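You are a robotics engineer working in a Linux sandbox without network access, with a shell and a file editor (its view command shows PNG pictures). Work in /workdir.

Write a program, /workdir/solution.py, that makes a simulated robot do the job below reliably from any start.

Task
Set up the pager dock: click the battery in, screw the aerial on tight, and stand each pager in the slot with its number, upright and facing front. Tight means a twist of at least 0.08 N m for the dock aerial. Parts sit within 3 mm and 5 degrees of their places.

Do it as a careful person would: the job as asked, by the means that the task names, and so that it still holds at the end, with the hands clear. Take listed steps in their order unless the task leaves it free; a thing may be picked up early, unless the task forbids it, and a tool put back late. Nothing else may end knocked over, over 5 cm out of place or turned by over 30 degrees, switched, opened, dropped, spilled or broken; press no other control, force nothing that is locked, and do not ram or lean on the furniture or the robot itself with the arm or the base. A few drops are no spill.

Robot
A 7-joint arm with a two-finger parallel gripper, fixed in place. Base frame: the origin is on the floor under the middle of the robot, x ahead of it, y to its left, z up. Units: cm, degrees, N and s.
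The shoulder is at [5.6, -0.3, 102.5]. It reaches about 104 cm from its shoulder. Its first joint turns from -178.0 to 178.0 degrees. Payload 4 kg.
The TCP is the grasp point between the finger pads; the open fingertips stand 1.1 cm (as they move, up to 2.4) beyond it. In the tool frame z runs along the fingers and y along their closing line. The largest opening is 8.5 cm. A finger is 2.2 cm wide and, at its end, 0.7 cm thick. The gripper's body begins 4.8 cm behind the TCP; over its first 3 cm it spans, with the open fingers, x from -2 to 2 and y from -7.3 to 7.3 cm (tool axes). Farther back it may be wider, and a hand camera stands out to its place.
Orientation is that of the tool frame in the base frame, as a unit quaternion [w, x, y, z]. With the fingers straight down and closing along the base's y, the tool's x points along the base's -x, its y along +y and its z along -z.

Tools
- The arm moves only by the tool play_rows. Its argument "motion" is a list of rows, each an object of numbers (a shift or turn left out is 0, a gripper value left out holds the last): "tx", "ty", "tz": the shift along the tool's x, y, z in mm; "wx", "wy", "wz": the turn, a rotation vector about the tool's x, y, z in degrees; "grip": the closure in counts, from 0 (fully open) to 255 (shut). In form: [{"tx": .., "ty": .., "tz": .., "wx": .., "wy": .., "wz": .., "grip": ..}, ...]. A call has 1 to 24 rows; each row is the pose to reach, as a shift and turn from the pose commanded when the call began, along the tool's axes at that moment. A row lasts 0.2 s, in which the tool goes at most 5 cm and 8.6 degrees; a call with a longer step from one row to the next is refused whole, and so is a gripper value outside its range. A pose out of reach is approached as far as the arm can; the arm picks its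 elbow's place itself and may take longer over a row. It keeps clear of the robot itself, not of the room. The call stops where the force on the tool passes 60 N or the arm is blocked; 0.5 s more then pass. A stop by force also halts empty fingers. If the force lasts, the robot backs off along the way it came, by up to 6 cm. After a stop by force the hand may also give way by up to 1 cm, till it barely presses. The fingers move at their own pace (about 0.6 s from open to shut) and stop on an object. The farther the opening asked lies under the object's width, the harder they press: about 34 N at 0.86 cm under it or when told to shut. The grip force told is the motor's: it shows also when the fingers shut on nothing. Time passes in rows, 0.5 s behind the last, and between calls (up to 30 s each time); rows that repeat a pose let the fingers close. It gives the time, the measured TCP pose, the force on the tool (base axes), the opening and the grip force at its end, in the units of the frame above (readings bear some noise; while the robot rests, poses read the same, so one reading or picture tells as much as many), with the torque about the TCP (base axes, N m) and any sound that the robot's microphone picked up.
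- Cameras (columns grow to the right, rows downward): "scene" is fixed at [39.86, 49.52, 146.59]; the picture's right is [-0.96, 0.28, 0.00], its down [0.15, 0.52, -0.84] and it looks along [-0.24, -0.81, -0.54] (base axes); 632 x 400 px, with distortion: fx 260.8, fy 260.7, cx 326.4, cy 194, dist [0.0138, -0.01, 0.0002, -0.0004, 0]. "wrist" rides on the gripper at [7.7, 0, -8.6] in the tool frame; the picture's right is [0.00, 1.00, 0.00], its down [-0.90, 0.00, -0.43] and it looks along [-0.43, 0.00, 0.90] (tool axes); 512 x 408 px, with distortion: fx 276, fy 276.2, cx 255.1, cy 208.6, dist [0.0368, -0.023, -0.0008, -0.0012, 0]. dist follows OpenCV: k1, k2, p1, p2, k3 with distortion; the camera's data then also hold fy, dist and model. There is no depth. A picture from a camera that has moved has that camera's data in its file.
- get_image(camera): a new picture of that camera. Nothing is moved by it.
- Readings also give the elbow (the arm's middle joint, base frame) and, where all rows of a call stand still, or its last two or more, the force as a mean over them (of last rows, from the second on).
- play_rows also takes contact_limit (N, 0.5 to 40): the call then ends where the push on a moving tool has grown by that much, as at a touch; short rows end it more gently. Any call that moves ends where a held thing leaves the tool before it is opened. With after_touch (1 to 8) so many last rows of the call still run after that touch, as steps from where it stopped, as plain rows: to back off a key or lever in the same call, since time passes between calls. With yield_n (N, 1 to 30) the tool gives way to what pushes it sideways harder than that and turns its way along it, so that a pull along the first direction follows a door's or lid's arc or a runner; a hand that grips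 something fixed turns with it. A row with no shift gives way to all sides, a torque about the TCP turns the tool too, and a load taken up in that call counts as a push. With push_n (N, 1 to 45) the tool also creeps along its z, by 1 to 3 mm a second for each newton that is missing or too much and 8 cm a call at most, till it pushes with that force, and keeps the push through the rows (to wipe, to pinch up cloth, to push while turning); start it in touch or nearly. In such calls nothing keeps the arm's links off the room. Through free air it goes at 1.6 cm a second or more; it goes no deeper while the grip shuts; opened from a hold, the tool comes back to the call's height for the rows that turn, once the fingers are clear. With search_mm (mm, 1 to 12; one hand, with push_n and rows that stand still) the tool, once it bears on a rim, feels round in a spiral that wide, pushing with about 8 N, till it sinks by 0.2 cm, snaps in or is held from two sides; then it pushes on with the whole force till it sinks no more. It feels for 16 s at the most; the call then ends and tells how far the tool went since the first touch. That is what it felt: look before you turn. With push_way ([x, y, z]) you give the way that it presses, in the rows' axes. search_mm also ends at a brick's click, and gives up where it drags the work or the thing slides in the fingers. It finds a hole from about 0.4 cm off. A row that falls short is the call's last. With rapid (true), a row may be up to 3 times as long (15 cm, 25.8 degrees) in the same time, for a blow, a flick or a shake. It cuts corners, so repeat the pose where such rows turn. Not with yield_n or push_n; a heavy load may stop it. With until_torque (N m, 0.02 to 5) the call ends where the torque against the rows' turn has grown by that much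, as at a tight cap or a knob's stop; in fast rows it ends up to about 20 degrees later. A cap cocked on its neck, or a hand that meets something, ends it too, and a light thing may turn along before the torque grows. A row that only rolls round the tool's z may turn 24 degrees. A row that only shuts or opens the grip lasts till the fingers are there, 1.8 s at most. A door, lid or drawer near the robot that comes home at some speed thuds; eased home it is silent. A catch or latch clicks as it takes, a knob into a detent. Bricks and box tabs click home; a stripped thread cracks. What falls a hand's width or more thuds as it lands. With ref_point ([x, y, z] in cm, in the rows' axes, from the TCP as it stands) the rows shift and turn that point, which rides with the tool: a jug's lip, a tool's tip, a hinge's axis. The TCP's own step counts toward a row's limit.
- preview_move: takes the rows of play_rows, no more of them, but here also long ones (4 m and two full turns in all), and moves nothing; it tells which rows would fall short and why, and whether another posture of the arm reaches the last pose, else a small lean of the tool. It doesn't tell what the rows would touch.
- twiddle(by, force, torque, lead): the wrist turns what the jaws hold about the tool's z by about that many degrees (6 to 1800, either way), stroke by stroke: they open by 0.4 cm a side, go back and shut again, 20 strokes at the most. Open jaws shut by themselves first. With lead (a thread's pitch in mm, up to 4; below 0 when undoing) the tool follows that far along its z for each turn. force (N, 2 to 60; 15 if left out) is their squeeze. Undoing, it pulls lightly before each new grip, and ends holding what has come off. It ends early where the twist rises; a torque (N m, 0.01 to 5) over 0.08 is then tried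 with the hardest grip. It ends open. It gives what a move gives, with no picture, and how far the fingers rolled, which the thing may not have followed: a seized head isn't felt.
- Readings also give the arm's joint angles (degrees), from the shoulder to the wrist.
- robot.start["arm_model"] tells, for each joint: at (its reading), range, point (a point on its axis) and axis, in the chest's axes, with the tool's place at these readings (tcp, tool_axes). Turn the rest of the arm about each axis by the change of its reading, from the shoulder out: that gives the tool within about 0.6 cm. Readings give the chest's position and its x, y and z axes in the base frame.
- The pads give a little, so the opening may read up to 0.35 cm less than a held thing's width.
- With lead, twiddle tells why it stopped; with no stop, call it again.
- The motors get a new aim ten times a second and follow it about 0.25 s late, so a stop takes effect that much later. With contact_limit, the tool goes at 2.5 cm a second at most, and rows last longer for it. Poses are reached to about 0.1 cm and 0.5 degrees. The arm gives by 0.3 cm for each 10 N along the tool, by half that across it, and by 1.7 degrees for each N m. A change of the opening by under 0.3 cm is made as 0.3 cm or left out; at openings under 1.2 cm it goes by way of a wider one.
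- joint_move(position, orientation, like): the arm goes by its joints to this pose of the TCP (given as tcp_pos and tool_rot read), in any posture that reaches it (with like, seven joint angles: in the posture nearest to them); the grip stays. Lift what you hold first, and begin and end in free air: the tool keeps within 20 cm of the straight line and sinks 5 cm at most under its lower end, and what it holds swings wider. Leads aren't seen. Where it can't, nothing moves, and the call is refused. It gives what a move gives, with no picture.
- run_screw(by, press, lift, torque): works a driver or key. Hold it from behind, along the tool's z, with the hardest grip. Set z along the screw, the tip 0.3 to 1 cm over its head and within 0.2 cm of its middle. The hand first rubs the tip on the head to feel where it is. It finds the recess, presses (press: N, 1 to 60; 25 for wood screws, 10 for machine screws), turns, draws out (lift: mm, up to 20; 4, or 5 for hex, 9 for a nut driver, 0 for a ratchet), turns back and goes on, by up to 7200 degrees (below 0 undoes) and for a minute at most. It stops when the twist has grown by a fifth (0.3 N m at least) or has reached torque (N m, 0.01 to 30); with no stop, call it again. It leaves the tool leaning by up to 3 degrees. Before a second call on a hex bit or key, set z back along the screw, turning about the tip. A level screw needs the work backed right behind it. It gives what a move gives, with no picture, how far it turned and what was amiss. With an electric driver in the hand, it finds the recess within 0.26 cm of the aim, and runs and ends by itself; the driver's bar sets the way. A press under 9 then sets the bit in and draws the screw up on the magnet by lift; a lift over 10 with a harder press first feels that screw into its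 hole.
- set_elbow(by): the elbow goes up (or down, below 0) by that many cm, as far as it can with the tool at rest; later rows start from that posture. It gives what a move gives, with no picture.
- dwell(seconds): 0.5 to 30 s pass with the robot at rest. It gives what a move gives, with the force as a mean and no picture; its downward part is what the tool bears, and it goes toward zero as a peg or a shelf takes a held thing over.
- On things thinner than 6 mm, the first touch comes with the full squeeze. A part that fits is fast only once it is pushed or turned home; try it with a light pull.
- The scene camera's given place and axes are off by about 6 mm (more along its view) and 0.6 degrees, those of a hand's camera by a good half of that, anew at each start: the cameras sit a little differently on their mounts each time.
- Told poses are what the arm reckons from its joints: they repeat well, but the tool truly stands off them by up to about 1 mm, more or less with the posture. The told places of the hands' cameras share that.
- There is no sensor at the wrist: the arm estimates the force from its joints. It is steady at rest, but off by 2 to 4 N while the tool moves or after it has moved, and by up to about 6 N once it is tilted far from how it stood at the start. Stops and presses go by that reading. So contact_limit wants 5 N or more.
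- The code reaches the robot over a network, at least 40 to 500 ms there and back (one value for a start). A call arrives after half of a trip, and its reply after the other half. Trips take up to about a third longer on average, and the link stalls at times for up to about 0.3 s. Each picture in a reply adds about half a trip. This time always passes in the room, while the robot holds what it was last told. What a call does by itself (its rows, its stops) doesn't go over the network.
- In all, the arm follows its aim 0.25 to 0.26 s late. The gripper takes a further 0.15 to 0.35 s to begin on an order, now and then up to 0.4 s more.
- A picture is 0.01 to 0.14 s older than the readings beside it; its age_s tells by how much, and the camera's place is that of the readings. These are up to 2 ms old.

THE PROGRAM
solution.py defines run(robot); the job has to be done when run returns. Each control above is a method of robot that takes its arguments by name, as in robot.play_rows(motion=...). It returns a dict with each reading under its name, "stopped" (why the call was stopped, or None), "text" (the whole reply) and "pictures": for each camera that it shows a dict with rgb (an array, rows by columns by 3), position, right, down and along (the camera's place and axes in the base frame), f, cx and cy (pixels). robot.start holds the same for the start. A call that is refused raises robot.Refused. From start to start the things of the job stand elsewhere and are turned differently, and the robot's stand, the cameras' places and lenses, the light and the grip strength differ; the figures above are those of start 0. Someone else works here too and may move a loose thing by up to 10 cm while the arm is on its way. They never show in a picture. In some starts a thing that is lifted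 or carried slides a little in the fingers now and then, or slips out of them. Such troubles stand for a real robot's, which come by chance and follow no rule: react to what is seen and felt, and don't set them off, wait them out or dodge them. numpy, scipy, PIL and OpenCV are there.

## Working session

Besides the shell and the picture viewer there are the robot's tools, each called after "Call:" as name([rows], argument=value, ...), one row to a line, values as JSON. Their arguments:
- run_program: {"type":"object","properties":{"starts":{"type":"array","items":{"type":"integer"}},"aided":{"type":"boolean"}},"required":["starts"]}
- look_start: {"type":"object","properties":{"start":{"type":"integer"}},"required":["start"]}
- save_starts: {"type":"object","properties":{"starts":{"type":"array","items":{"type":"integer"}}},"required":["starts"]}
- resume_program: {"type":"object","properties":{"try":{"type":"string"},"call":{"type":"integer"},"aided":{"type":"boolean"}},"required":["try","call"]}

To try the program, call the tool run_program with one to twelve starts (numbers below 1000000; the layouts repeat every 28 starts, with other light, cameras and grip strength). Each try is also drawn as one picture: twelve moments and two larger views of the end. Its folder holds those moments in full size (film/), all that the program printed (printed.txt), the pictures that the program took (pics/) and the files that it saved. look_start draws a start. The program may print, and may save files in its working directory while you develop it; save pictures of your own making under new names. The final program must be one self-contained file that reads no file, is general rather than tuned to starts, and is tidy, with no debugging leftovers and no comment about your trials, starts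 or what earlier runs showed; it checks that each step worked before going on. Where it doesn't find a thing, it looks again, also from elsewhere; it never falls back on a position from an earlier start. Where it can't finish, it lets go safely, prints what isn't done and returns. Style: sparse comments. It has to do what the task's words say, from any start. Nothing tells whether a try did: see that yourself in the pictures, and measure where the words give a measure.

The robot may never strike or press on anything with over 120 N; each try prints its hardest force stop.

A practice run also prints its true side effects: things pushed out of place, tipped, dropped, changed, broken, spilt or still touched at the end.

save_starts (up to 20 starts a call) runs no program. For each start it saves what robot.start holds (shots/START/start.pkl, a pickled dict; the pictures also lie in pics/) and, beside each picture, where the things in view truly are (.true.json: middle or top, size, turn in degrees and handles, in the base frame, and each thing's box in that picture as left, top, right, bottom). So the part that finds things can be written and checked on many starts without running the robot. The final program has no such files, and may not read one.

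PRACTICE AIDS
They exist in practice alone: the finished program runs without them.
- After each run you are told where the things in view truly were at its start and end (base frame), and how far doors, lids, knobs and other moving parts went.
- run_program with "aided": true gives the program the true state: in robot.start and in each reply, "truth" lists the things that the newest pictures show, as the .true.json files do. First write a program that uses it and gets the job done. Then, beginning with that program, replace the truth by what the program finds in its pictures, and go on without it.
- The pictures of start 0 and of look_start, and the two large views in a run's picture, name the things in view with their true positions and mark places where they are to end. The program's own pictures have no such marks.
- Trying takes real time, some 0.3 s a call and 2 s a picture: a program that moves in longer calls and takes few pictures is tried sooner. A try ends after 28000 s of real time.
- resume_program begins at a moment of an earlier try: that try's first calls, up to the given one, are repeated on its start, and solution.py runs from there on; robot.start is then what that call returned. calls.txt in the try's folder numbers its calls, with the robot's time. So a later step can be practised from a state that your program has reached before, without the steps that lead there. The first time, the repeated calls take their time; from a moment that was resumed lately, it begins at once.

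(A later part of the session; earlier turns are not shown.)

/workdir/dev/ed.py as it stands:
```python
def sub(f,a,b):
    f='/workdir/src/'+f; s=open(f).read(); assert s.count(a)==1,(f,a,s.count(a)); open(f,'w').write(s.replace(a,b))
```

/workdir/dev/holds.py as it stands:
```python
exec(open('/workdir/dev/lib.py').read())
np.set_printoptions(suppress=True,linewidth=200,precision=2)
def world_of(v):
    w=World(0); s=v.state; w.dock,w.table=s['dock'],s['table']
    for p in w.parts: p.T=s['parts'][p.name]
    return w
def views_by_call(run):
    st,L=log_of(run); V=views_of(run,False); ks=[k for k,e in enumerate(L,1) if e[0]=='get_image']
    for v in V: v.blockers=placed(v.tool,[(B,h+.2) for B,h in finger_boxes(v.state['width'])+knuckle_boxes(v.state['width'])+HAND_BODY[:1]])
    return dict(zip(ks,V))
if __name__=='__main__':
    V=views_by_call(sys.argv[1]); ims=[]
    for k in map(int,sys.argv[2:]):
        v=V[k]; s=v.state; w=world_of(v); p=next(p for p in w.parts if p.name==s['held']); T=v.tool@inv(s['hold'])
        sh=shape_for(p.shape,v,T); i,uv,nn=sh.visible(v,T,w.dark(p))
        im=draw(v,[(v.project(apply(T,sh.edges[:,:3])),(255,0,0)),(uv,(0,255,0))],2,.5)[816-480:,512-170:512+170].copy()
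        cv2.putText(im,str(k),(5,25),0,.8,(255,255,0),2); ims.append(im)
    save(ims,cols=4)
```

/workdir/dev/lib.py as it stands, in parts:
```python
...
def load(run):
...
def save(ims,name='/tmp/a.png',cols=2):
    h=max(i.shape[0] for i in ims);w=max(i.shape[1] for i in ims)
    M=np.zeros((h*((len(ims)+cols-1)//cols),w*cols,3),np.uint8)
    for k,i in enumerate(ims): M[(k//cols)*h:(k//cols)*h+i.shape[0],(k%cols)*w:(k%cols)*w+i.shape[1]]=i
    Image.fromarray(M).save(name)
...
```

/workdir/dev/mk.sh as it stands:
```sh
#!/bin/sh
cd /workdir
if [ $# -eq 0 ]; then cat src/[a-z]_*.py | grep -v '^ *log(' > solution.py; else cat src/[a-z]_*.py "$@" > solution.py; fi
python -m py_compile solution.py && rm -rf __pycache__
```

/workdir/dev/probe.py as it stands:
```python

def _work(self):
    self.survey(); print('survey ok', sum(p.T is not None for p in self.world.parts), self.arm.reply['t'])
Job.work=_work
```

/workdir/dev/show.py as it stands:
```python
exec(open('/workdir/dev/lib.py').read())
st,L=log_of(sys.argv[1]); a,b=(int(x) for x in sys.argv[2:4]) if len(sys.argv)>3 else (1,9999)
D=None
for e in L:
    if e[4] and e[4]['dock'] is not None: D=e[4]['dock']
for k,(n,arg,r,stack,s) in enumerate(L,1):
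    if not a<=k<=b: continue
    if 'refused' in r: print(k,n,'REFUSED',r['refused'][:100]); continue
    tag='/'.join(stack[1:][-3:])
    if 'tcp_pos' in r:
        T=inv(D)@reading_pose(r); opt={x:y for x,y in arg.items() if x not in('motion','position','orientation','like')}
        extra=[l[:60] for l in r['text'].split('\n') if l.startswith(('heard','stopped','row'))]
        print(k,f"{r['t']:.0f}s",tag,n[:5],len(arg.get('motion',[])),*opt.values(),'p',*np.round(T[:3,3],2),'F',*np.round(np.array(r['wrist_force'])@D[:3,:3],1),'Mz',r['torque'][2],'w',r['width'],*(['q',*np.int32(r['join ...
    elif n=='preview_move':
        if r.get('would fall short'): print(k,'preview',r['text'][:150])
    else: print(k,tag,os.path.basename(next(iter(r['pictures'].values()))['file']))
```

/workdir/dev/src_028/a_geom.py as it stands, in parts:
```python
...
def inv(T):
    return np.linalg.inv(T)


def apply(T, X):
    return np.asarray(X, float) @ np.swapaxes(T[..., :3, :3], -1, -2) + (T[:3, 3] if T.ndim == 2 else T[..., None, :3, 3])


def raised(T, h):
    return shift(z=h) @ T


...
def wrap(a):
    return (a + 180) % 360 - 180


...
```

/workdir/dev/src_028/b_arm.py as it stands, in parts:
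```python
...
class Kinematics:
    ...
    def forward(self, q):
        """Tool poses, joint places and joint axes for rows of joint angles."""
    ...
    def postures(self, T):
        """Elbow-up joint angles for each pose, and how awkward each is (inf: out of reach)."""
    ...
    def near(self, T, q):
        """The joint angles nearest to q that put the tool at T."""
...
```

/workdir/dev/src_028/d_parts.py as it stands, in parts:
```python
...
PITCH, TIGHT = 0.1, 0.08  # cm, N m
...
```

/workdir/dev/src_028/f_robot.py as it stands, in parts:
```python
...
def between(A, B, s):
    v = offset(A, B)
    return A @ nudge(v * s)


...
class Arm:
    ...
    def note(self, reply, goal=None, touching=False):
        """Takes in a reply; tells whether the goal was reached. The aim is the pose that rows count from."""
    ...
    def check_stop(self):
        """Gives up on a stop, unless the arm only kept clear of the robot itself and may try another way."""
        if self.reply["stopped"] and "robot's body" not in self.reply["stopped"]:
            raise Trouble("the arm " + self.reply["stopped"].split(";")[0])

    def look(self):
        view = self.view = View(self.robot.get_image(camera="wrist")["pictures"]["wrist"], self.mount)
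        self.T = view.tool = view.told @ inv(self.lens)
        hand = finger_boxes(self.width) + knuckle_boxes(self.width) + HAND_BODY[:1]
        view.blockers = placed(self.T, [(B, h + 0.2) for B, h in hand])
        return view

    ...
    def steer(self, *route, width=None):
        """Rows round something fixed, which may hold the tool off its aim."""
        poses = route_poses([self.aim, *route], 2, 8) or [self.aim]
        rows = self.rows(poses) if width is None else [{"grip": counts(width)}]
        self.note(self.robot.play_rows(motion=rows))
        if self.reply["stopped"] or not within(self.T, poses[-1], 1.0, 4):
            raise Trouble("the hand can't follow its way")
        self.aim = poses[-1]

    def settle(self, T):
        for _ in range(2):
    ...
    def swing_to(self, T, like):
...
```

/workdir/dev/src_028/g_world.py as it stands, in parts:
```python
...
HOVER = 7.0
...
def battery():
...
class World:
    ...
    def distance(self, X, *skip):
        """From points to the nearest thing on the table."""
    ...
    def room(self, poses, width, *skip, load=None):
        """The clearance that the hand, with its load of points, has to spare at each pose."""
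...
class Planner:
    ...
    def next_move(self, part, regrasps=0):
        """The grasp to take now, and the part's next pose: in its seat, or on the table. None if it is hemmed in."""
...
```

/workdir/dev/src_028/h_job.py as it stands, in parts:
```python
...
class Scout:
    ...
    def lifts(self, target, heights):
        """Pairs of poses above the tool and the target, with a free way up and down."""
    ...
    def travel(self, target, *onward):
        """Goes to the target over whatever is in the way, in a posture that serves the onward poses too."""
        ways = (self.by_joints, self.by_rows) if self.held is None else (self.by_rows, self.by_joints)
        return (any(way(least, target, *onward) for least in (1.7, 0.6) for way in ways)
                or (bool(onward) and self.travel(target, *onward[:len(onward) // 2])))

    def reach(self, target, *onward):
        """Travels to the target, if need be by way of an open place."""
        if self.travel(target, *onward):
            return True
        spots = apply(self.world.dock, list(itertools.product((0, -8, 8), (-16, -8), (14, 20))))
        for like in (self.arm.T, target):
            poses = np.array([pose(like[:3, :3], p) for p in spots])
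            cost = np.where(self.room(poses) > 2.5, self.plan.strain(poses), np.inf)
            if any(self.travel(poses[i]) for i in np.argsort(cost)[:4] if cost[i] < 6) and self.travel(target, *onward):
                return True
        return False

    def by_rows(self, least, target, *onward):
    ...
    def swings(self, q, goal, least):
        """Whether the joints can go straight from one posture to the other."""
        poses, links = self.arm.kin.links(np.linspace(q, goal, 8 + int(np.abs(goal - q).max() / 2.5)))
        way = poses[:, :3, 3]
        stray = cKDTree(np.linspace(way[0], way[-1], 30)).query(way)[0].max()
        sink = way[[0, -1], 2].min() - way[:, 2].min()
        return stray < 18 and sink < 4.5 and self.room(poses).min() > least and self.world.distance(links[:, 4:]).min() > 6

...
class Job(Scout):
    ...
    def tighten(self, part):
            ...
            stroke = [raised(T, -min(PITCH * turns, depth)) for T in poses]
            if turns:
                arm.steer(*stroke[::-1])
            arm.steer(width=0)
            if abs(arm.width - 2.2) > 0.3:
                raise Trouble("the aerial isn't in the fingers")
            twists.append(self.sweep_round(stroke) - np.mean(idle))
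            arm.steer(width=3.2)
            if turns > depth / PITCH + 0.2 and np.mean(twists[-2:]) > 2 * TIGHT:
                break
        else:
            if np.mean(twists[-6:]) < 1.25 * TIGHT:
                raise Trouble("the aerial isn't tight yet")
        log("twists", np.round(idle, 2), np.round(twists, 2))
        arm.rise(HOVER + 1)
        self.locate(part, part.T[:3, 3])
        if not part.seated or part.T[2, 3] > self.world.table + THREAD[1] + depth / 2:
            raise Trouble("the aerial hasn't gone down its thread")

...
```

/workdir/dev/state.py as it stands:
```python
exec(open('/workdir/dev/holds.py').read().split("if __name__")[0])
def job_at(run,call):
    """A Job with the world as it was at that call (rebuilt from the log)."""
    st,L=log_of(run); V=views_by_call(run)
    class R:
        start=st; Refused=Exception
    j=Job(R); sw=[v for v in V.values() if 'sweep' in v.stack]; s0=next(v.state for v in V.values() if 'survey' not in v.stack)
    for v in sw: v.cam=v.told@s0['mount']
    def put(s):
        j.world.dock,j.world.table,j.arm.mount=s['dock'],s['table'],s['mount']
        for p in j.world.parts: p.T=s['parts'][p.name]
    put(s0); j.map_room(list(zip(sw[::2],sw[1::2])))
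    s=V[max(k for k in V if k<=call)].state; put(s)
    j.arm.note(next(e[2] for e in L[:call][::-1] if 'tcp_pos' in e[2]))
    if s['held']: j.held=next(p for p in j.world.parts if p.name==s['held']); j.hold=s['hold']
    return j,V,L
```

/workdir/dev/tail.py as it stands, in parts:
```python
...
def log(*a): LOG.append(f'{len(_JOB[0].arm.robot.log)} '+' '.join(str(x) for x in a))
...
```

```bash
cd /workdir; python dev/show.py 028_start300 410 494 q | cut -c1-220
```

```text
411 750s by_rows/follow/glide play_ 18 p 3.06 -17.99 5.91 F -1.1 -1.7 -0.9 Mz 0.15 w 4.48 q -3 19 51 105 163 -62 -73
412 carry/check_hold/look 460_wrist.png
413 751s settle/lower/glide play_ 5 14 p 2.99 -18.0 3.88 F 0.4 0.4 0.0 Mz 0.14 w 4.48 q -4 20 50 107 161 -59 -72
414 754s put_down/lower/glide play_ 9 7 p 3.01 -17.94 2.41 F -1.3 -1.3 4.8 Mz 0.03 w 4.48 q -5 22 49 109 159 -57 -70
415 755s put_down/let_go/grip play_ 1 p 3.03 -17.95 2.4 F -0.8 -1.3 0.1 Mz 0.2 w 6.0 q -5 22 49 109 159 -57 -70
416 757s let_go/rise/glide play_ 7 p 2.99 -18.05 9.25 F 1.0 -0.6 -0.1 Mz 0.16 w 6.0 q -1 16 53 101 165 -68 -76
417 preview would fall short: row 3, 4, 5, 6, 7 (row 3: joint 6, 7 at its end (1 is at the shoulder); short by 0.5 cm and 28.0 degrees; another posture of the arm
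418 preview would fall short: row 3, 4, 5, 6, 7 (row 3: joint 6, 7 at its end (1 is at the shoulder); short by 0.5 cm and 28.0 degrees; another posture of the arm
419 preview would fall short: row 3, 4, 5, 6 (row 3: joint 6, 7 at its end (1 is at the shoulder); short by 0.5 cm and 28.0 degrees; another posture of the arm re
420 preview would fall short: row 3, 4, 5, 6 (row 3: joint 6, 7 at its end (1 is at the shoulder); short by 0.5 cm and 28.0 degrees; another posture of the arm re
421 preview would fall short: row 3, 4, 5 (row 3: joint 6, 7 at its end (1 is at the shoulder); short by 0.5 cm and 28.0 degrees; another posture of the arm reach
422 preview would fall short: row 3, 4, 5 (row 3: joint 6, 7 at its end (1 is at the shoulder); short by 0.5 cm and 28.0 degrees; another posture of the arm reach
423 preview would fall short: row 3, 4 (row 3: joint 6, 7 at its end (1 is at the shoulder); short by 0.5 cm and 28.0 degrees; another posture of the arm reaches 
424 preview would fall short: row 3, 4 (row 3: joint 6, 7 at its end (1 is at the shoulder); short by 0.5 cm and 28.0 degrees; another posture of the arm reaches 
426 762s by_rows/follow/glide play_ 10 p -8.02 -15.98 19.94 F 1.5 -1.1 -1.4 Mz 0.16 w 6.0 q 8 18 51 79 165 -89 -92
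427 preview would fall short: row 3, 4, 5, 6, 7 (row 3: joint 6, 7 at its end (1 is at the shoulder); short by 2.2 cm and 30.0 degrees; another posture of the arm
428 preview would fall short: row 3, 4, 5, 6, 7 (row 3: joint 6, 7 at its end (1 is at the shoulder); short by 2.2 cm and 30.0 degrees; another posture of the arm
429 preview would fall short: row 3, 4, 5, 6 (row 3: joint 6, 7 at its end (1 is at the shoulder); short by 2.2 cm and 30.0 degrees; another posture of the arm re
430 preview would fall short: row 3, 4, 5, 6 (row 3: joint 6, 7 at its end (1 is at the shoulder); short by 2.2 cm and 30.0 degrees; another posture of the arm re
431 preview would fall short: row 3, 4, 5 (row 3: joint 6, 7 at its end (1 is at the shoulder); short by 2.2 cm and 30.0 degrees; another posture of the arm reach
432 preview would fall short: row 3, 4, 5 (row 3: joint 6, 7 at its end (1 is at the shoulder); short by 2.2 cm and 30.0 degrees; another posture of the arm reach
433 preview would fall short: row 3, 4 (row 3: joint 6, 7 at its end (1 is at the shoulder); short by 2.2 cm and 30.0 degrees; another posture of the arm reaches 
434 preview would fall short: row 3, 4 (row 3: joint 6, 7 at its end (1 is at the shoulder); short by 2.2 cm and 30.0 degrees; another posture of the arm reaches 
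435 preview would fall short: row 3, 4 (row 3: joint 6, 7 at its end (1 is at the shoulder); short by 1.6 cm and 31.0 degrees; another posture of the arm reaches 
436 preview would fall short: row 3, 4 (row 3: joint 6, 7 at its end (1 is at the shoulder); short by 1.6 cm and 31.0 degrees; another posture of the arm reaches 
437 preview would fall short: row 3, 4 (row 3: joint 6, 7 at its end (1 is at the shoulder); short by 1.8 cm and 20.0 degrees; another posture of the arm reaches 
438 preview would fall short: row 3, 4 (row 3: joint 6, 7 at its end (1 is at the shoulder); short by 1.8 cm and 20.0 degrees; another posture of the arm reaches 
439 preview would fall short: row 3, 4 (row 3: joint 6, 7 at its end (1 is at the shoulder); short by 1.4 cm and 18.0 degrees; another posture of the arm reaches 
440 preview would fall short: row 3, 4 (row 3: joint 6, 7 at its end (1 is at the shoulder); short by 1.4 cm and 18.0 degrees; another posture of the arm reaches 
441 preview would fall short: row 3, 4 (row 3: joint 6, 7 at its end (1 is at the shoulder); short by 2.9 cm and 30.0 degrees; another posture of the arm reaches 
442 preview would fall short: row 3, 4 (row 3: joint 6, 7 at its end (1 is at the shoulder); short by 2.9 cm and 30.0 degrees; another posture of the arm reaches 
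443 768s place/withdraw/grip play_ 1 p -7.99 -16.0 19.93 F 1.5 -1.3 -1.2 Mz 0.16 w 8.47 q 8 18 51 79 165 -89 -92
444 769s by_joints/follow/glide play_ 1 p -7.99 -16.0 19.93 F 1.4 -1.1 -1.2 Mz 0.16 w 8.47 q 8 18 51 79 165 -89 -92
445 772s <genexpr>/by_joints/swing_to joint 0 p 5.07 -6.61 16.96 F -2.1 -1.1 -1.4 Mz -0.01 w 8.47 q -55 10 3 97 152 -53 -59
446 dock_views/look_at/look 495_wrist.png
448 775s by_rows/follow/glide play_ 10 p 8.09 -21.86 18.11 F 0.1 1.6 -0.4 Mz 0.28 w 8.47 q -58 0 8 102 160 -74 -60
449 search/look_at/look 498_wrist.png
450 776s by_joints/follow/glide play_ 1 p 7.95 -21.82 18.09 F 0.1 0.8 0.0 Mz 0.31 w 8.47 q -58 0 8 102 160 -74 -61
451 779s <genexpr>/by_joints/swing_to joint 0 p 14.47 -24.51 13.97 F -2.3 0.2 -0.4 Mz 0.19 w 8.47 q -95 11 3 109 139 -82 -52
452 search/look_at/look 501_wrist.png
453 781s pick/reach_for/grip play_ 1 p 14.44 -24.5 13.98 F -2.1 0.2 -0.6 Mz 0.2 w 6.0 q -95 11 3 109 139 -82 -52
454 preview would fall short: row 3, 4, 5, 6, 7 (row 3: joint 1, 6, 7 at its end (1 is at the shoulder); short by 2.5 cm and 23.0 degrees; another posture of the 
455 preview would fall short: row 3, 4, 5, 6, 7 (row 3: joint 1, 6, 7 at its end (1 is at the shoulder); short by 2.5 cm and 23.0 degrees; another posture of the 
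456 preview would fall short: row 3, 4, 5, 6 (row 3: joint 1, 6, 7 at its end (1 is at the shoulder); short by 2.5 cm and 23.0 degrees; another posture of the arm
457 preview would fall short: row 3, 4, 5, 6 (row 3: joint 1, 6, 7 at its end (1 is at the shoulder); short by 2.5 cm and 23.0 degrees; another posture of the arm
458 preview would fall short: row 3, 4, 5 (row 3: joint 1, 6, 7 at its end (1 is at the shoulder); short by 2.5 cm and 23.0 degrees; another posture of the arm re
459 preview would fall short: row 3, 4, 5 (row 3: joint 1, 6, 7 at its end (1 is at the shoulder); short by 2.5 cm and 23.0 degrees; another posture of the arm re
460 preview would fall short: row 3, 4 (row 3: joint 1, 6, 7 at its end (1 is at the shoulder); short by 2.5 cm and 23.0 degrees; another posture of the arm reach
461 preview would fall short: row 3, 4 (row 3: joint 1, 6, 7 at its end (1 is at the shoulder); short by 2.5 cm and 23.0 degrees; another posture of the arm reach
462 784s by_joints/follow/glide play_ 1 p 14.44 -24.5 13.98 F -2.3 0.2 -0.5 Mz 0.19 w 6.0 q -95 11 3 109 139 -82 -52
463 785s <genexpr>/by_joints/swing_to joint 0 p 7.97 -15.98 20.04 F -0.7 0.9 -1.1 Mz 0.31 w 6.0 q -82 10 -1 99 136 -80 -72
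464 preview would fall short: row 3, 4, 5, 6, 7 (row 3: joint 1, 6, 7 at its end (1 is at the shoulder); short by 2.2 cm and 26.0 degrees; another posture of the 
465 preview would fall short: row 3, 4, 5, 6, 7 (row 3: joint 1, 6, 7 at its end (1 is at the shoulder); short by 2.2 cm and 26.0 degrees; another posture of the 
466 preview would fall short: row 3, 4, 5, 6 (row 3: joint 1, 6, 7 at its end (1 is at the shoulder); short by 2.2 cm and 26.0 degrees; another posture of the arm
467 preview would fall short: row 3, 4, 5, 6 (row 3: joint 1, 6, 7 at its end (1 is at the shoulder); short by 2.2 cm and 26.0 degrees; another posture of the arm
468 preview would fall short: row 3, 4, 5 (row 3: joint 1, 6, 7 at its end (1 is at the shoulder); short by 2.2 cm and 26.0 degrees; another posture of the arm re
469 preview would fall short: row 3, 4, 5 (row 3: joint 1, 6, 7 at its end (1 is at the shoulder); short by 2.2 cm and 26.0 degrees; another posture of the arm re
470 preview would fall short: row 3, 4 (row 3: joint 1, 6, 7 at its end (1 is at the shoulder); short by 2.2 cm and 26.0 degrees; another posture of the arm reach
471 preview would fall short: row 3, 4 (row 3: joint 1, 6, 7 at its end (1 is at the shoulder); short by 2.2 cm and 26.0 degrees; another posture of the arm reach
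472 preview would fall short: row 3, 4 (row 3: joint 6, 7 at its end (1 is at the shoulder); short by 4.3 cm and 37.0 degrees; another posture of the arm reaches 
473 preview would fall short: row 3, 4 (row 3: joint 6, 7 at its end (1 is at the shoulder); short by 4.3 cm and 37.0 degrees; another posture of the arm reaches 
474 preview would fall short: row 3, 4 (row 3: joint 1, 6, 7 at its end (1 is at the shoulder); short by 1.9 cm and 29.0 degrees; another posture of the arm reach
475 preview would fall short: row 3, 4 (row 3: joint 1, 6, 7 at its end (1 is at the shoulder); short by 1.9 cm and 29.0 degrees; another posture of the arm reach
476 preview would fall short: row 3, 4 (row 3: joint 1, 6, 7 at its end (1 is at the shoulder); short by 1.6 cm and 29.0 degrees; another posture of the arm reach
477 preview would fall short: row 3, 4 (row 3: joint 1, 6, 7 at its end (1 is at the shoulder); short by 1.6 cm and 29.0 degrees; another posture of the arm reach
478 preview would fall short: row 3, 4 (row 3: joint 1, 7 at its end (1 is at the shoulder); short by 2.9 cm and 37.0 degrees; another posture of the arm reaches 
479 preview would fall short: row 3, 4 (row 3: joint 1, 7 at its end (1 is at the shoulder); short by 2.9 cm and 37.0 degrees; another posture of the arm reaches 
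480 791s place/withdraw/grip play_ 1 p 8.02 -16.02 19.99 F -0.8 0.9 -1.1 Mz 0.31 w 8.47 q -82 10 -1 99 136 -80 -72
481 792s by_joints/follow/glide play_ 1 p 8.02 -16.02 19.99 F -0.9 0.6 -1.1 Mz 0.28 w 8.47 q -82 10 -1 99 136 -80 -72
482 794s <genexpr>/by_joints/swing_to joint 0 p 4.99 -6.56 16.95 F 0.3 -0.6 0.1 Mz 0.19 w 8.47 q -57 10 1 97 152 -52 -59
483 dock_views/look_at/look 532_wrist.png
485 797s by_rows/follow/glide play_ 10 p 7.97 -21.71 18.19 F 0.4 0.8 -0.7 Mz 0.22 w 8.47 q -60 0 6 102 160 -73 -61
486 search/look_at/look 535_wrist.png
487 798s by_joints/follow/glide play_ 1 p 7.82 -21.65 18.17 F -0.1 0.3 -0.1 Mz 0.04 w 8.47 q -60 0 6 102 160 -73 -61
488 800s <genexpr>/by_joints/swing_to joint 0 p 14.35 -24.42 14.0 F -1.4 0.1 0.1 Mz 0.14 w 8.47 q -95 11 2 109 139 -81 -52
489 search/look_at/look 539_wrist.png
490 802s pick/reach_for/grip play_ 1 p 14.35 -24.42 14.02 F -1.5 0.1 0.1 Mz 0.13 w 6.0 q -95 11 2 109 139 -81 -52
492 809s by_rows/follow/glide play_ 16 p 0.81 -17.81 9.59 F 0.8 -1.8 -1.1 Mz 0.29 w 6.0 q 29 66 109 97 146 -85 -56
493 pick/sight/look 543_wrist.png
494 814s come_down/lower/glide play_ 20 8 p 0.99 -17.94 4.8 F 0.6 -2.3 -1.4 Mz 0.29 w 6.0 q 29 70 105 102 142 -80 -56
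```

```bash
cd /workdir; grep -l "no way" runs/0[12]*/printed.txt; ls -d runs/02[0-8]* | wc -l; cat > /tmp/s.py <<'E'
exec(open('/workdir/dev/state.py').read())
j,V,L=job_at('028_start300',449)
part=j.world.pagers[1]; arm=j.arm
arm.note(L[415][2]); print(arm.q)
part.T=V[452].state['parts']['pager 1'] if V[452].state['parts']['pager 1'] is not None else V[493].state['parts']['pager 1']
j.world.battery.T
m=j.plan.next_move(part,1); print(m.final,m.grasp.G[:3,2:].T.round(1))
T=part.T@m.grasp.G; place=j.world.dock@m.to@m.grasp.G; target=raised(T,HOVER)
for A,B in j.lifts(target,(0,4,8,12,17,24,32)):
    q,cost=arm.kin.postures(np.array([B,target,T,raised(T,4),raised(place,6),place]))
    total=cost[-1]
    for k in reversed(range(5)): total=cost[k]+(total+np.abs(q[k][:,None]-q[k+1]).max(-1)/60).min(1)
    total=total+np.abs(q[0]-arm.q).max(1)/200
    now=arm.kin.near(A,arm.q); print('h',A[2,3],B[2,3],now.round())
    for i in np.argsort(total)[:4]:
        goal=q[0,i]
        poses,links=arm.kin.links(np.linspace(now,goal,60)); way=poses[:,:3,3]
        f=lambda way:(round(cKDTree(np.linspace(way[0],way[-1],30)).query(way)[0].max(),1),round(way[[0,-1],2].min()-way[:,2].min(),1))
        print('  ',round(total[i],1),goal.round(),f(way),f(way[:30]),f(way[30:]),'room',j.room(poses).min().round(1),j.world.distance(links[:,4:]).min().round(1))
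E
(ulimit -v 2800000; UPTO=494 timeout 500 python /tmp/s.py)
```

```text
runs/016_start25/printed.txt
runs/017_start25/printed.txt
runs/018_start10/printed.txt
runs/019_start6/printed.txt
runs/021_start3/printed.txt
runs/023_start100/printed.txt
runs/023_start106/printed.txt
runs/026_start122/printed.txt
runs/026_start150/printed.txt
runs/028_start300/printed.txt
69
[ -1.5  16.5  53.  101.9 165.7 -68.3 -76. ]
True [[ 0.  -0.8 -0.6]
 [ 0.   2.4  1.6]]
h 100.09 100.22041634399285 [ -2.  17.  53. 102. 166. -68. -76.]
   7.7 [  -8.   34.    0.   94.   41.   92. -141.] (np.float64(34.6), np.float64(0.2)) (np.float64(5.6), np.float64(0.2)) (np.float64(6.2), np.float64(0.0)) room -1.7 9.0
   8.0 [   0.   34.   12.   94.   37.   89. -136.] (np.float64(34.5), np.float64(0.1)) (np.float64(5.8), np.float64(0.1)) (np.float64(6.2), np.float64(0.0)) room -1.7 9.0
   8.1 [ -15.   35.  -12.   93.   45.   96. -145.] (np.float64(34.7), np.float64(0.2)) (np.float64(5.3), np.float64(0.2)) (np.float64(6.2), np.float64(0.2)) room -1.7 8.8
   8.4 [   8.   35.   25.   94.   32.   85. -131.] (np.float64(34.3), np.float64(0.1)) (np.float64(6.1), np.float64(0.1)) (np.float64(6.3), np.float64(0.0)) room -1.5 9.0
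h 104.09 104.09 [ -0.  14.  54.  97. 168. -75. -78.]
   7.8 [  -8.   31.    0.   91.   41.   97. -137.] (np.float64(37.2), np.float64(0.1)) (np.float64(6.5), np.float64(0.2)) (np.float64(7.2), np.float64(0.0)) room -1.3 9.0
   8.0 [   0.   31.   12.   91.   38.   93. -133.] (np.float64(37.1), np.float64(0.1)) (np.float64(6.7), np.float64(0.1)) (np.float64(7.2), np.float64(0.0)) room -1.3 9.0
   8.1 [ -15.   32.  -12.   91.   45.  100. -141.] (np.float64(37.3), np.float64(0.2)) (np.float64(6.3), np.float64(0.2)) (np.float64(7.2), np.float64(0.1)) room -1.4 9.0
   8.4 [   9.   32.   25.   92.   33.   90. -128.] (np.float64(36.9), np.float64(0.1)) (np.float64(7.0), np.float64(0.1)) (np.float64(7.2), np.float64(0.0)) room -1.3 9.0
h 108.09 108.09 [  1.  13.  55.  91. 169. -82. -80.]
   7.9 [  -8.   29.    0.   87.   42.  101. -133.] (np.float64(39.7), np.float64(0.1)) (np.float64(7.5), np.float64(0.1)) (np.float64(8.2), np.float64(0.0)) room -0.0 9.0
   8.1 [   0.   29.   12.   87.   38.   98. -129.] (np.float64(39.5), np.float64(0.1)) (np.float64(7.7), np.float64(0.1)) (np.float64(8.2), np.float64(0.0)) room -0.1 9.0
   8.3 [ -15.   29.  -12.   87.   45.  105. -137.] (np.float64(39.8), np.float64(0.2)) (np.float64(7.3), np.float64(0.2)) (np.float64(8.2), np.float64(0.0)) room -0.1 9.0
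   8.5 [   9.   30.   25.   88.   35.   95. -124.] (np.float64(39.4), np.float64(0.1)) (np.float64(7.9), np.float64(0.1)) (np.float64(8.2), np.float64(0.0)) room -0.2 9.0
h 112.09 112.09 [  1.  12.  56.  84. 170. -89. -81.]
   8.2 [   0.   26.   12.   83.   40.  103. -125.] (np.float64(41.9), np.float64(0.1)) (np.float64(8.7), np.float64(0.1)) (np.float64(9.1), np.float64(0.0)) room 3.0 9.0
   8.2 [  -8.   26.    0.   83.   43.  106. -128.] (np.float64(42.0), np.float64(0.1)) (np.float64(8.5), np.float64(0.1)) (np.float64(9.1), np.float64(0.0)) room 2.9 9.0
   8.5 [   8.   27.   25.   83.   36.  100. -121.] (np.float64(41.7), np.float64(0.1)) (np.float64(8.8), np.float64(0.1)) (np.float64(9.1), np.float64(0.0)) room 3.0 9.0
   9.0 [  17.   30.   40.   84.   31.   96. -115.] (np.float64(41.5), np.float64(0.1)) (np.float64(9.0), np.float64(0.1)) (np.float64(9.2), np.float64(0.0)) room 3.0 9.0
h 117.09 117.09 [  0.  13.  57.  74. 169. -98. -80.]
   8.8 [   8.   25.   25.   77.   38.  106. -115.] (np.float64(44.4), np.float64(0.1)) (np.float64(10.1), np.float64(0.1)) (np.float64(10.3), np.float64(0.0)) room 3.0 9.0
   9.0 [  17.   27.   40.   77.   34.  103. -110.] (np.float64(44.2), np.float64(0.1)) (np.float64(10.2), np.float64(0.1)) (np.float64(10.3), np.float64(0.0)) room 3.0 9.0
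   9.0 [   0.   25.   12.   76.   42.  109. -119.] (np.float64(44.6), np.float64(0.1)) (np.float64(9.9), np.float64(0.1)) (np.float64(10.2), np.float64(0.0)) room 3.0 9.0
   9.5 [  -8.   25.    0.   76.   45.  112. -122.] (np.float64(44.7), np.float64(0.1)) (np.float64(9.8), np.float64(0.1)) (np.float64(10.2), np.float64(0.0)) room 3.0 9.0
h 124.09 124.09 [  -4.   16.   60.   58.  165. -113.  -78.]
   10.0 [ 24.  31.  60.  66.  29. 107. -94.] (np.float64(47.7), np.float64(0.1)) (np.float64(12.2), np.float64(0.1)) (np.float64(12.2), np.float64(0.0)) room 3.0 9.0
   10.3 [  15.   26.   40.   66.   37.  112. -101.] (np.float64(47.8), np.float64(0.1)) (np.float64(12.0), np.float64(0.1)) (np.float64(11.9), np.float64(0.0)) room 3.0 9.0
   11.2 [  24.   31.   60.   66. -151. -107.   86.] (np.float64(54.8), np.float64(0.1)) (np.float64(21.9), np.float64(0.1)) (np.float64(21.9), np.float64(0.0)) room 3.0 9.0
   11.3 [  15.   26.   40.   66. -143. -112.   79.] (np.float64(54.4), np.float64(0.1)) (np.float64(22.1), np.float64(0.1)) (np.float64(22.0), np.float64(0.0)) room 3.0 9.0
h 132.09 132.09 [ -23.   23.   58.   28.  151. -135.  -78.]
   inf [ -8.  26.   0.  46.  59. 130. -96.] (np.float64(52.0), np.float64(0.1)) (np.float64(14.8), np.float64(0.1)) (np.float64(14.4), np.float64(0.0)) room 3.0 9.0
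   inf [  -8.   26.    0.   46. -121. -130.   84.] (np.float64(43.0), np.float64(0.2)) (np.float64(18.6), np.float64(0.2)) (np.float64(18.8), np.float64(0.0)) room 3.0 9.0
   inf [ -2.  26.  12.  47.  54. 127. -94.] (np.float64(52.1), np.float64(0.1)) (np.float64(14.8), np.float64(0.1)) (np.float64(14.4), np.float64(0.0)) room 3.0 9.0
   inf [  -2.   26.   12.   47. -126. -127.   86.] (np.float64(44.0), np.float64(0.1)) (np.float64(18.6), np.float64(0.1)) (np.float64(19.2), np.float64(0.0)) room 3.0 9.0
```

```bash
cd /workdir; python - <<'E'
import pickle,glob,numpy as np,itertools
for d in sorted(glob.glob('runs/02[1-48]*/log.pkl')):
    st,L=pickle.load(open(d,'rb'))
    Q=[(i,r['joint angles']) for i,(n,a,r,s,_) in enumerate(L) if 'joint angles' in r]
    out=[]
    for k,g in itertools.groupby(Q,lambda x:x[1][5]<0):
        g=list(g)
        if k: out.append((g[0][0],g[-1][0],int(min(q[5] for _,q in g)),int(g[len(g)//2][1][4]),L[g[0][0]][0][:5]))
    nw=open(d.replace('log.pkl','printed.txt')).read().count('no way')
    if out or nw: print(d.split('/')[1],len(L),nw,out)
E
python - <<'E'
import pickle
print(pickle.load(open('/workdir/shots/122/start.pkl','rb'))['arm_model']['range'])
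E
```

```text
021_start3 105 1 []
022_start11 517 0 [(295, 302, -30, 18, 'play_')]
022_start12 473 0 [(231, 271, -112, -151, 'play_'), (312, 319, -35, -37, 'play_')]
022_start13 471 0 [(243, 250, -39, 15, 'play_'), (264, 271, -42, 14, 'play_'), (307, 314, -47, -14, 'play_'), (343, 350, -15, -33, 'play_'), (379, 387, -38, -24, 'play_')]
022_start22 428 0 [(208, 215, -22, 32, 'play_'), (257, 263, -26, 33, 'play_'), (278, 285, -33, 22, 'play_')]
022_start26 464 0 [(236, 242, -27, 20, 'play_'), (277, 284, -43, 40, 'play_'), (297, 304, -39, 14, 'play_'), (450, 457, -34, -18, 'play_')]
022_start27 418 0 [(205, 212, -36, 1, 'play_'), (225, 232, -36, -4, 'play_'), (246, 253, -40, 14, 'play_'), (266, 273, -45, -23, 'play_'), (307, 314, -42, 1, 'play_'), (405, 412, -42, 38, 'play_')]
023_start100 568 1 [(374, 380, -48, -20, 'play_'), (452, 567, -103, -175, 'play_')]
023_start101 523 0 [(262, 268, -37, 0, 'play_'), (297, 304, -38, 20, 'play_'), (317, 323, -40, 11, 'play_'), (358, 366, -42, -19, 'play_'), (396, 402, -42, 10, 'play_'), (508, 516, -33, 12, 'play_')]
023_start102 438 0 [(242, 249, -33, 4, 'play_'), (263, 270, -37, 13, 'play_'), (283, 290, -39, 20, 'play_'), (303, 310, -41, -5, 'play_'), (341, 348, -44, -25, 'play_'), (385, 392, -44, -21, 'play_')]
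023_start103 429 0 [(204, 211, -27, 21, 'play_'), (225, 232, -37, 23, 'play_'), (245, 252, -34, 45, 'play_'), (336, 338, -1, 52, 'play_'), (415, 422, -32, -21, 'play_')]
023_start104 498 0 [(268, 275, -40, 20, 'play_'), (288, 295, -43, 16, 'play_'), (353, 360, -48, -17, 'play_'), (410, 418, -50, 45, 'play_')]
023_start105 446 0 [(229, 236, -28, 0, 'play_'), (252, 262, -36, 17, 'play_'), (276, 284, -34, 19, 'play_'), (299, 307, -36, 12, 'joint'), (337, 345, -40, 28, 'play_'), (375, 382, -48, 33, 'play_'), (433, 440, -52, -42, 'play_')]
023_start106 489 1 [(237, 238, -19, -48, 'play_'), (252, 314, -117, -159, 'play_'), (348, 354, -39, 37, 'play_')]
023_start107 454 0 [(206, 213, -36, -1, 'play_'), (226, 233, -36, -3, 'play_'), (246, 252, -41, 18, 'play_'), (303, 310, -51, 32, 'play_'), (368, 375, -43, 12, 'play_'), (441, 448, -43, 41, 'play_')]
023_start108 500 0 [(237, 244, -41, 3, 'play_'), (257, 264, -42, -12, 'play_'), (314, 320, -48, 23, 'play_'), (375, 382, -36, 18, 'play_'), (410, 418, -38, -10, 'play_')]
023_start109 446 0 [(229, 236, -42, 5, 'play_'), (283, 291, -32, -13, 'play_')]
023_start110 440 0 [(237, 244, -27, 20, 'play_'), (279, 286, -39, 35, 'play_'), (298, 304, -39, 15, 'play_'), (426, 433, -33, 20, 'play_')]
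023_start111 412 0 [(206, 212, -36, 1, 'play_'), (225, 232, -36, -4, 'play_'), (246, 252, -40, 12, 'play_'), (265, 272, -43, -21, 'play_'), (302, 309, -46, 19, 'play_'), (398, 405, -33, 11, 'play_')]
024_start100 455 0 [(206, 213, -40, 22, 'play_'), (226, 233, -42, 12, 'play_'), (268, 275, -49, -18, 'play_'), (329, 336, -23, -27, 'play_'), (366, 374, -42, -22, 'play_')]
024_start112 482 0 [(204, 211, -32, 15, 'play_'), (224, 231, -38, 15, 'play_'), (290, 297, -40, 6, 'play_'), (366, 373, -42, -30, 'play_'), (466, 476, -49, -42, 'play_')]
024_start113 468 0 [(252, 259, -41, 1, 'play_'), (273, 280, -41, -10, 'play_'), (293, 300, -45, 14, 'play_'), (375, 382, -43, 38, 'play_')]
024_start114 643 0 [(434, 441, -29, 9, 'play_'), (472, 479, -34, -18, 'play_'), (492, 499, -34, 25, 'play_'), (512, 518, -35, -8, 'play_'), (548, 555, -41, 37, 'play_')]
024_start115 436 0 [(216, 223, -40, 22, 'play_'), (236, 243, -45, 19, 'play_'), (277, 284, -49, -21, 'play_'), (313, 320, -30, -25, 'play_'), (352, 358, -35, -11, 'play_')]
024_start116 420 0 [(205, 211, -22, 29, 'play_'), (274, 281, -33, 25, 'play_'), (406, 414, -30, -41, 'play_')]
024_start117 417 0 [(209, 215, -27, 22, 'play_'), (250, 256, -32, 32, 'play_'), (269, 276, -39, 24, 'play_'), (307, 314, -40, 42, 'play_')]
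024_start118 435 0 [(220, 227, -41, 0, 'play_'), (241, 248, -41, -10, 'play_'), (261, 267, -49, 27, 'play_'), (348, 356, -34, -2, 'play_')]
024_start119 450 0 [(237, 244, -41, 35, 'play_'), (305, 312, -42, 2, 'play_')]
024_start120 438 0 [(223, 230, -28, 25, 'play_'), (243, 243, -25, 26, 'play_'), (249, 257, -36, 20, 'play_'), (270, 277, -33, 32, 'play_'), (327, 335, -40, 43, 'play_'), (424, 435, -30, -5, 'play_')]
024_start121 456 0 [(205, 212, -28, 23, 'play_'), (290, 297, -42, 30, 'play_'), (326, 333, -39, -39, 'play_'), (371, 378, -40, 26, 'play_'), (392, 399, -42, 12, 'play_'), (442, 449, -39, -14, 'play_')]
028_start300 553 2 [(246, 253, -41, 23, 'play_'), (266, 273, -43, 12, 'play_'), (306, 313, -51, -23, 'play_'), (398, 507, -89, 136, 'joint')]
028_start301 437 0 [(227, 234, -28, 2, 'play_'), (250, 257, -35, 11, 'play_'), (271, 278, -33, 20, 'play_'), (293, 301, -35, 10, 'joint'), (332, 339, -46, 36, 'play_'), (368, 375, -51, 35, 'play_'), (423, 431, -47, 26, 'play_')]
028_start302 477 0 [(239, 246, -19, 34, 'play_'), (312, 318, -26, 33, 'play_'), (333, 340, -38, 34, 'play_')]
028_start310 482 0 [(251, 258, -28, 10, 'play_'), (308, 314, -34, 25, 'play_'), (329, 337, -35, -7, 'play_'), (408, 416, -39, 9, 'play_')]
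028_start319 502 0 [(321, 328, -29, 18, 'play_')]
028_start320 561 0 [(253, 286, -112, -152, 'play_'), (326, 333, -43, -41, 'play_')]
028_start321 473 0 [(247, 254, -39, 16, 'play_'), (268, 275, -42, 14, 'play_'), (311, 318, -48, -19, 'play_'), (347, 354, -32, -19, 'play_'), (383, 391, -41, -29, 'play_')]
028_start322 440 0 [(247, 254, -32, 50, 'play_')]
028_start323 471 0 [(238, 245, -38, 26, 'play_'), (258, 265, -46, 21, 'play_'), (299, 306, -50, -21, 'play_'), (344, 350, -23, -28, 'play_'), (379, 386, -38, -25, 'play_')]
028_start338 473 0 [(263, 270, -28, 12, 'play_'), (321, 328, -38, 32, 'play_'), (343, 350, -34, -7, 'play_'), (378, 385, -39, 43, 'play_'), (459, 467, -43, -20, 'play_')]
[[-175.0, 175.0], [-126.0, 126.0], [-175.0, 175.0], [2.0, 145.0], [-175.0, 175.0], [-117.0, 117.0], [-175.0, 175.0]]
```

```bash
cd /workdir; python - <<'E'
exec(open('/workdir/dev/ed.py').read())
sub('h_job.py','''            if any(self.travel(poses[i]) for i in np.argsort(cost)[:4] if cost[i] < 6) and self.travel(target, *onward):
                return True
        return False
''','''            if any(self.travel(poses[i]) for i in np.argsort(cost)[:4] if cost[i] < 6):
                self.unwind()
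                if self.travel(target, *onward):
                    return True
        return False

    def unwind(self):
        """Swings a wrist that has turned over back to its usual side, well above the table."""
        arm = self.arm
        if arm.q[5] > 0 or abs(arm.q[4]) < 90:
            return
        self.travel(raised(arm.T, max(0, self.world.table + 20 - arm.T[2, 3])))
        way = np.linspace(arm.q, [*arm.q[:4], wrap(arm.q[4] + 180), -arm.q[5], arm.q[6]], 4)
        legs = list(zip(way, way[1:]))
        if all(self.swings(q, goal, 2.5) for q, goal in legs):
            log("unwind", arm.q)
            if not all(arm.swing_to(arm.kin.forward(goal)[0][0], goal) for _, goal in legs):
                arm.check_stop()
''')
sub('h_job.py','np.mean(twists[-2:]) > 2 * TIGHT','np.mean(twists[-2:]) > 1.5 * TIGHT')
sub('h_job.py','np.mean(twists[-6:]) < 1.25 * TIGHT','np.mean(twists[-6:]) < TIGHT')
sub('f_robot.py','''        """Rows round something fixed, which may hold the tool off its aim."""''','''        """Rows round something fixed, which may hold the tool off its aim. With free fingers, drift is taken out."""''')
sub('f_robot.py','''        self.aim = poses[-1]

    def settle''','''        free = width is None and self.reply["gripper_force"] < 5
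        self.aim = between(poses[-1], self.T, 0.3 * free)

    def settle''')
E
cat > /tmp/s.py <<'E'
exec(open('/workdir/dev/state.py').read())
for run,c,calls in (('028_start300',449,(426,463)),('023_start106',260,None),('023_start100',500,None),('028_start320',270,None)):
    j,V,L=job_at(run,c); arm=j.arm; j.held=None
    for k in calls or [i+1 for i,e in enumerate(L) if abs(i-c)<30 and 'joint angles' in e[2] and abs(e[2]['joint angles'][4])>90 and e[2]['tcp_pos'][2]>104][:4]:
        arm.note(L[k-1][2]); q=arm.kin.near(raised(arm.T,max(0,j.world.table+20-arm.T[2,3])),arm.q)
        way=np.linspace(q,[*q[:4],wrap(q[4]+180),-q[5],q[6]],4)
        P=arm.kin.forward(way)[0]
        print(run,k,q.round(),[bool(j.swings(a,b,2.5)) for a,b in zip(way,way[1:])],apply(inv(j.world.dock),P[:,:3,3]).round().tolist())
    del j,V,L
E
dev/mk.sh dev/tail.py; (ulimit -v 2800000; UPTO=500 timeout 550 python /tmp/s.py)
```

```text
028_start300 426 [  8.  18.  52.  79. 166. -89. -93.] [True, True, True] [[-8.0, -16.0, 20.0], [-23.0, 10.0, 43.0], [4.0, 11.0, 43.0], [-8.0, -16.0, 20.0]]
028_start300 463 [-82.  10.  -2.  99. 137. -80. -72.] [True, False, False] [[8.0, -16.0, 20.0], [31.0, 3.0, 36.0], [42.0, -11.0, 21.0], [8.0, -16.0, 20.0]]
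023_start106 245 [  -7.   35.   75.  108. -107.    6. -108.] [True, True, True] [[-4.0, 0.0, 20.0], [-1.0, 0.0, 20.0], [-1.0, 1.0, 21.0], [-4.0, 0.0, 20.0]]
023_start106 251 [  -8.   35.   75.  108. -107.    5. -107.] [True, True, True] [[-4.0, 0.0, 20.0], [-1.0, 0.0, 20.0], [-2.0, 1.0, 21.0], [-4.0, 0.0, 20.0]]
023_start106 253 [ -78.   40.  -23.   41. -160.  -91.  -27.] [True, True, False] [[-2.0, -1.0, 20.0], [-2.0, 24.0, 49.0], [-26.0, 12.0, 47.0], [-2.0, -1.0, 20.0]]
023_start106 264 [ -73.   34.  -28.   53. -157.  -87.  -39.] [True, True, True] [[-8.0, -8.0, 20.0], [-15.0, 16.0, 48.0], [-35.0, -0.0, 44.0], [-8.0, -8.0, 20.0]]
028_start320 262 [ -27.    5.   -1.   98. -152.  -59.   57.] [True, True, False] [[-3.0, -5.0, 20.0], [-11.0, 11.0, 40.0], [-26.0, 4.0, 31.0], [-3.0, -5.0, 20.0]]
028_start320 290 [ -94.   -8.  -50.  129. -152.    5.  147.] [True, True, True] [[-4.0, -3.0, 20.0], [-3.0, -4.0, 18.0], [-2.0, -4.0, 19.0], [-4.0, -3.0, 20.0]]
028_start320 292 [ -97.   -8.  -52.  129. -147.    5.  141.] [True, True, True] [[-4.0, -3.0, 20.0], [-3.0, -4.0, 18.0], [-2.0, -4.0, 19.0], [-4.0, -3.0, 20.0]]
028_start320 296 [-101.   -9.  -55.  129. -136.    6.  130.] [True, True, True] [[-4.0, -3.0, 20.0], [-2.0, -4.0, 18.0], [-1.0, -4.0, 19.0], [-4.0, -3.0, 20.0]]
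```

```bash
cd /workdir; sed -n 420,428p runs/028_start300/calls.txt; python - <<'E'
import pickle,numpy as np
st,L=pickle.load(open('/workdir/runs/028_start300/log.pkl','rb'))
D=L[445][4]['dock']
open('/workdir/dev/probe.py','w').write(f'''
def _work(self):
    w=self.world; w.dock=np.array({D.tolist()}); w.table=w.dock[2,3]; w.unknown_below=w.table+12
    swing=self.arm.swing_to
    def f(*a):
        r=swing(*a); print(r,self.arm.q,a[1].round(1),self.arm.force); self.arm.look(); return r
    self.arm.swing_to=f
    print(self.arm.q); self.unwind()
Job.work=_work
''')
E
dev/mk.sh dev/tail.py dev/probe.py
```

```text
420 764.1 s preview_move
421 764.3 s preview_move
422 764.6 s preview_move
423 764.8 s preview_move
424 765.1 s preview_move
425 765.4 s preview_move
426 765.6 s preview_move
427 765.9 s preview_move
428 766.1 s preview_move
```

Call:
resume_program(try="028_start300", call=426, aided=true)

```text
start 300: the program ran to its end; ended at 764 s after 0 calls; force stops 0; side effects: none; picture: runs/029_start300/film.png
truly, at the start (base frame, cm): number six pager middle [57.2, -7.8, 91.6], turned -161.0 degrees; number three pager middle [46.1, -13.4, 91.6], turned -133.0 degrees; number eight pager middle [39.5, -19.8, 91.6], turned -132.0 degrees; number one pager middle [34.8, -26.0, 91.6], turned -135.0 degrees; number four pager middle [27.7, -29.5, 91.6], turned -135.0 degrees; number seven pager middle [21.7, -35.8, 91.6], turned -125.0 degrees; number two pager middle [57.1, -23.8, 91.6], turned -147.0 degrees; number five pager middle [39.7, -51.0, 91.6], turned -113.0 degrees; dock battery middle [56.1, -54.8, 92.0], turned 42.0 degrees; dock aerial middle [62.2, -16.3, 94.4], turned -153.0 degrees; pager dock middle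 [49.2, -36.4, 93.1], turned -135.0 degrees; lid middle [65.4, -30.0, 111.9], turned -135.0 degrees; water bottle middle [65.4, -30.0, 101.5], turned -135.0 degrees
truly, at the end (base frame, cm): number six pager middle [43.6, -35.9, 97.7], turned -135.0 degrees; number three pager middle [51.0, -33.2, 97.7], turned -135.0 degrees; number eight pager middle [48.4, -40.6, 97.7], turned -135.0 degrees; number one pager middle [34.4, -25.9, 91.6], turned -45.0 degrees; number four pager middle [53.4, -35.5, 97.7], turned -135.0 degrees; number seven pager middle [46.0, -38.3, 97.7], turned -135.0 degrees; number two pager middle [48.6, -30.7, 97.7], turned -135.0 degrees; number five pager middle [39.7, -51.0, 91.6], turned -113.0 degrees; dock battery middle [56.6, -39.6, 94.2], turned -135.0 degrees; dock aerial middle [50.8, -45.7, 97.0], turned 162.0 degrees; lid middle [65.4, -30.0, 111.9], turned -135.0 degrees; pager dock middle [49.2, -36.4, 93.1], turned -135.0 degrees; water bottle middle [65.4, -30.0, 101.5], turned -135.0 degrees; lid middle [73.3, -22.4, 102.5], turned -135.0 degrees; takeaway cup middle [73.2, -22.3, 96.5], turned -135.0 degrees; rubber stamp middle [62.9, -44.5, 94.8], turned -135.0 degrees
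truly, parts that move: microwave door turns from 0 (shut) to 100 (open) degrees: 0 at the start, 0 to 0 on the way, 0 at the end; paper lid turns from 0 (shut) to 100 (open) degrees: -0 at the start, -0 to -0 on the way, -0 at the end; ink pad lid turns from 0 (shut) to 180 (open) degrees: 180 at the start, 180 to 180 on the way, 180 at the end
 _run(r)
         ~~~~^^^
  File "solution.py", line 2002, in run
    job = Job(robot)
  File "solution.py", line 2029, in _i
    def _i(s,r): _init(s,r); _JOB.append(s)
                 ~~~~~^^^^^
  File "solution.py", line 1690, in __init__
    super().__init__(robot)
    ~~~~~~~~~~~~~~~~^^^^^^^
  File "solution.py", line 1393, in __init__
    self.arm = Arm(robot)
               ~~~^^^^^^^
  File "solution.py", line 977, in __init__
    self.lens = inv(self.T) @ View(robot.start["pictures"]["wrist"]).told
                                   ~~~~~~~~~~~~~~~~~~~~~~~^^^^^^^^^
KeyError: 'wrist'

cpu 0
```

```bash
cd /workdir; cat >> dev/probe.py <<'E'
_run2=run
def run(robot):
    if 'wrist' not in robot.start['pictures']: robot.start['pictures'].update(robot.get_image(camera='wrist')['pictures'])
    _run2(robot)
E
dev/mk.sh dev/tail.py dev/probe.py
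```

```text
(no output)
```

Call:
resume_program(try="028_start300", call=426, aided=true)

```text
start 300: the program ran to its end; ended at 777 s after 9 calls; force stops 0; side effects: none; picture: runs/030_start300/film.png
truly, at the start (base frame, cm): number six pager middle [57.2, -7.8, 91.6], turned -161.0 degrees; number three pager middle [46.1, -13.4, 91.6], turned -133.0 degrees; number eight pager middle [39.5, -19.8, 91.6], turned -132.0 degrees; number one pager middle [34.8, -26.0, 91.6], turned -135.0 degrees; number four pager middle [27.7, -29.5, 91.6], turned -135.0 degrees; number seven pager middle [21.7, -35.8, 91.6], turned -125.0 degrees; number two pager middle [57.1, -23.8, 91.6], turned -147.0 degrees; number five pager middle [39.7, -51.0, 91.6], turned -113.0 degrees; dock battery middle [56.1, -54.8, 92.0], turned 42.0 degrees; dock aerial middle [62.2, -16.3, 94.4], turned -153.0 degrees; pager dock middle [49.2, -36.4, 93.1], turned -135.0 degrees; lid middle [65.4, -30.0, 111.9], turned -135.0 degrees; water bottle middle [65.4, -30.0, 101.5], turned -135.0 degrees
truly, at the end (base frame, cm): number six pager middle [43.6, -35.9, 97.7], turned -135.0 degrees; number three pager middle [51.0, -33.2, 97.7], turned -135.0 degrees; number eight pager middle [48.4, -40.6, 97.7], turned -135.0 degrees; number one pager middle [34.4, -25.9, 91.6], turned -45.0 degrees; number four pager middle [53.4, -35.5, 97.7], turned -135.0 degrees; number seven pager middle [46.0, -38.3, 97.7], turned -135.0 degrees; number two pager middle [48.6, -30.7, 97.7], turned -135.0 degrees; number five pager middle [39.7, -51.0, 91.6], turned -113.0 degrees; dock battery middle [56.6, -39.6, 94.2], turned -135.0 degrees; lid middle [65.4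, -30.0, 111.9], turned -135.0 degrees; pager dock middle [49.2, -36.4, 93.1], turned -135.0 degrees; water bottle middle [65.4, -30.0, 101.5], turned -135.0 degrees; lid middle [73.3, -22.4, 102.5], turned -135.0 degrees; takeaway cup middle [73.2, -22.3, 96.5], turned -135.0 degrees; rubber stamp middle [62.9, -44.5, 94.8], turned -135.0 degrees; order card middle [78.5, -34.6, 90.9], turned -135.0 degrees
truly, parts that move: paper lid turns from 0 (shut) to 100 (open) degrees: -0 at the start, -0 to -0 on the way, -0 at the end; power slider slides from 0 (shut) to 12 (open) mm: 12 at the start, 12 to 12 on the way, 12 at the end; print key slides from 0 (shut) to 2 (open) mm: -0 at the start, -0 to -0 on the way, -0 at the end
[  8.6  18.4  52.1  79.1 165.6 -89.2 -92.4]
True [  7.5  18.   50.3  79.2 106.4 -28.9 -92.5] [  8.6  18.4  52.1  79.1 105.6 -29.7 -92.4] [ 2.8  0.8 -2.1]
True [  8.3  18.3  51.5  79.   46.1  30.1 -92.8] [  8.6  18.4  52.1  79.1  45.6  29.7 -92.4] [ 1.4  1.  -2.4]
True [  7.   17.6  49.1  79.4 -13.3  88.5 -93.4] [  8.6  18.4  52.1  79.1 -14.4  89.2 -92.4] [-0.7  0.6 -1.4]
Not done: battery, aerial, pager 1, pager 2, pager 3, pager 4, pager 5, pager 6, pager 7, pager 8.
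cpu 0
```

```bash
cd /workdir; ls runs/030_start300/pics | head; python - <<'E'
from PIL import Image; import glob
fs=sorted(glob.glob('/workdir/runs/030_start300/pics/*wrist.png'))[-3:]+sorted(glob.glob('/workdir/runs/030_start300/film/*'))[5:6]
im=Image.new('RGB',(1100,820))
for i,f in enumerate(fs): im.paste(Image.open(f).convert('RGB'),((i%2)*512,(i//2)*410))
im.save('/tmp/a.png')
E
```

```text
478_wrist.json
478_wrist.png
481_wrist.json
481_wrist.png
483_wrist.json
483_wrist.png
485_wrist.json
485_wrist.png
```

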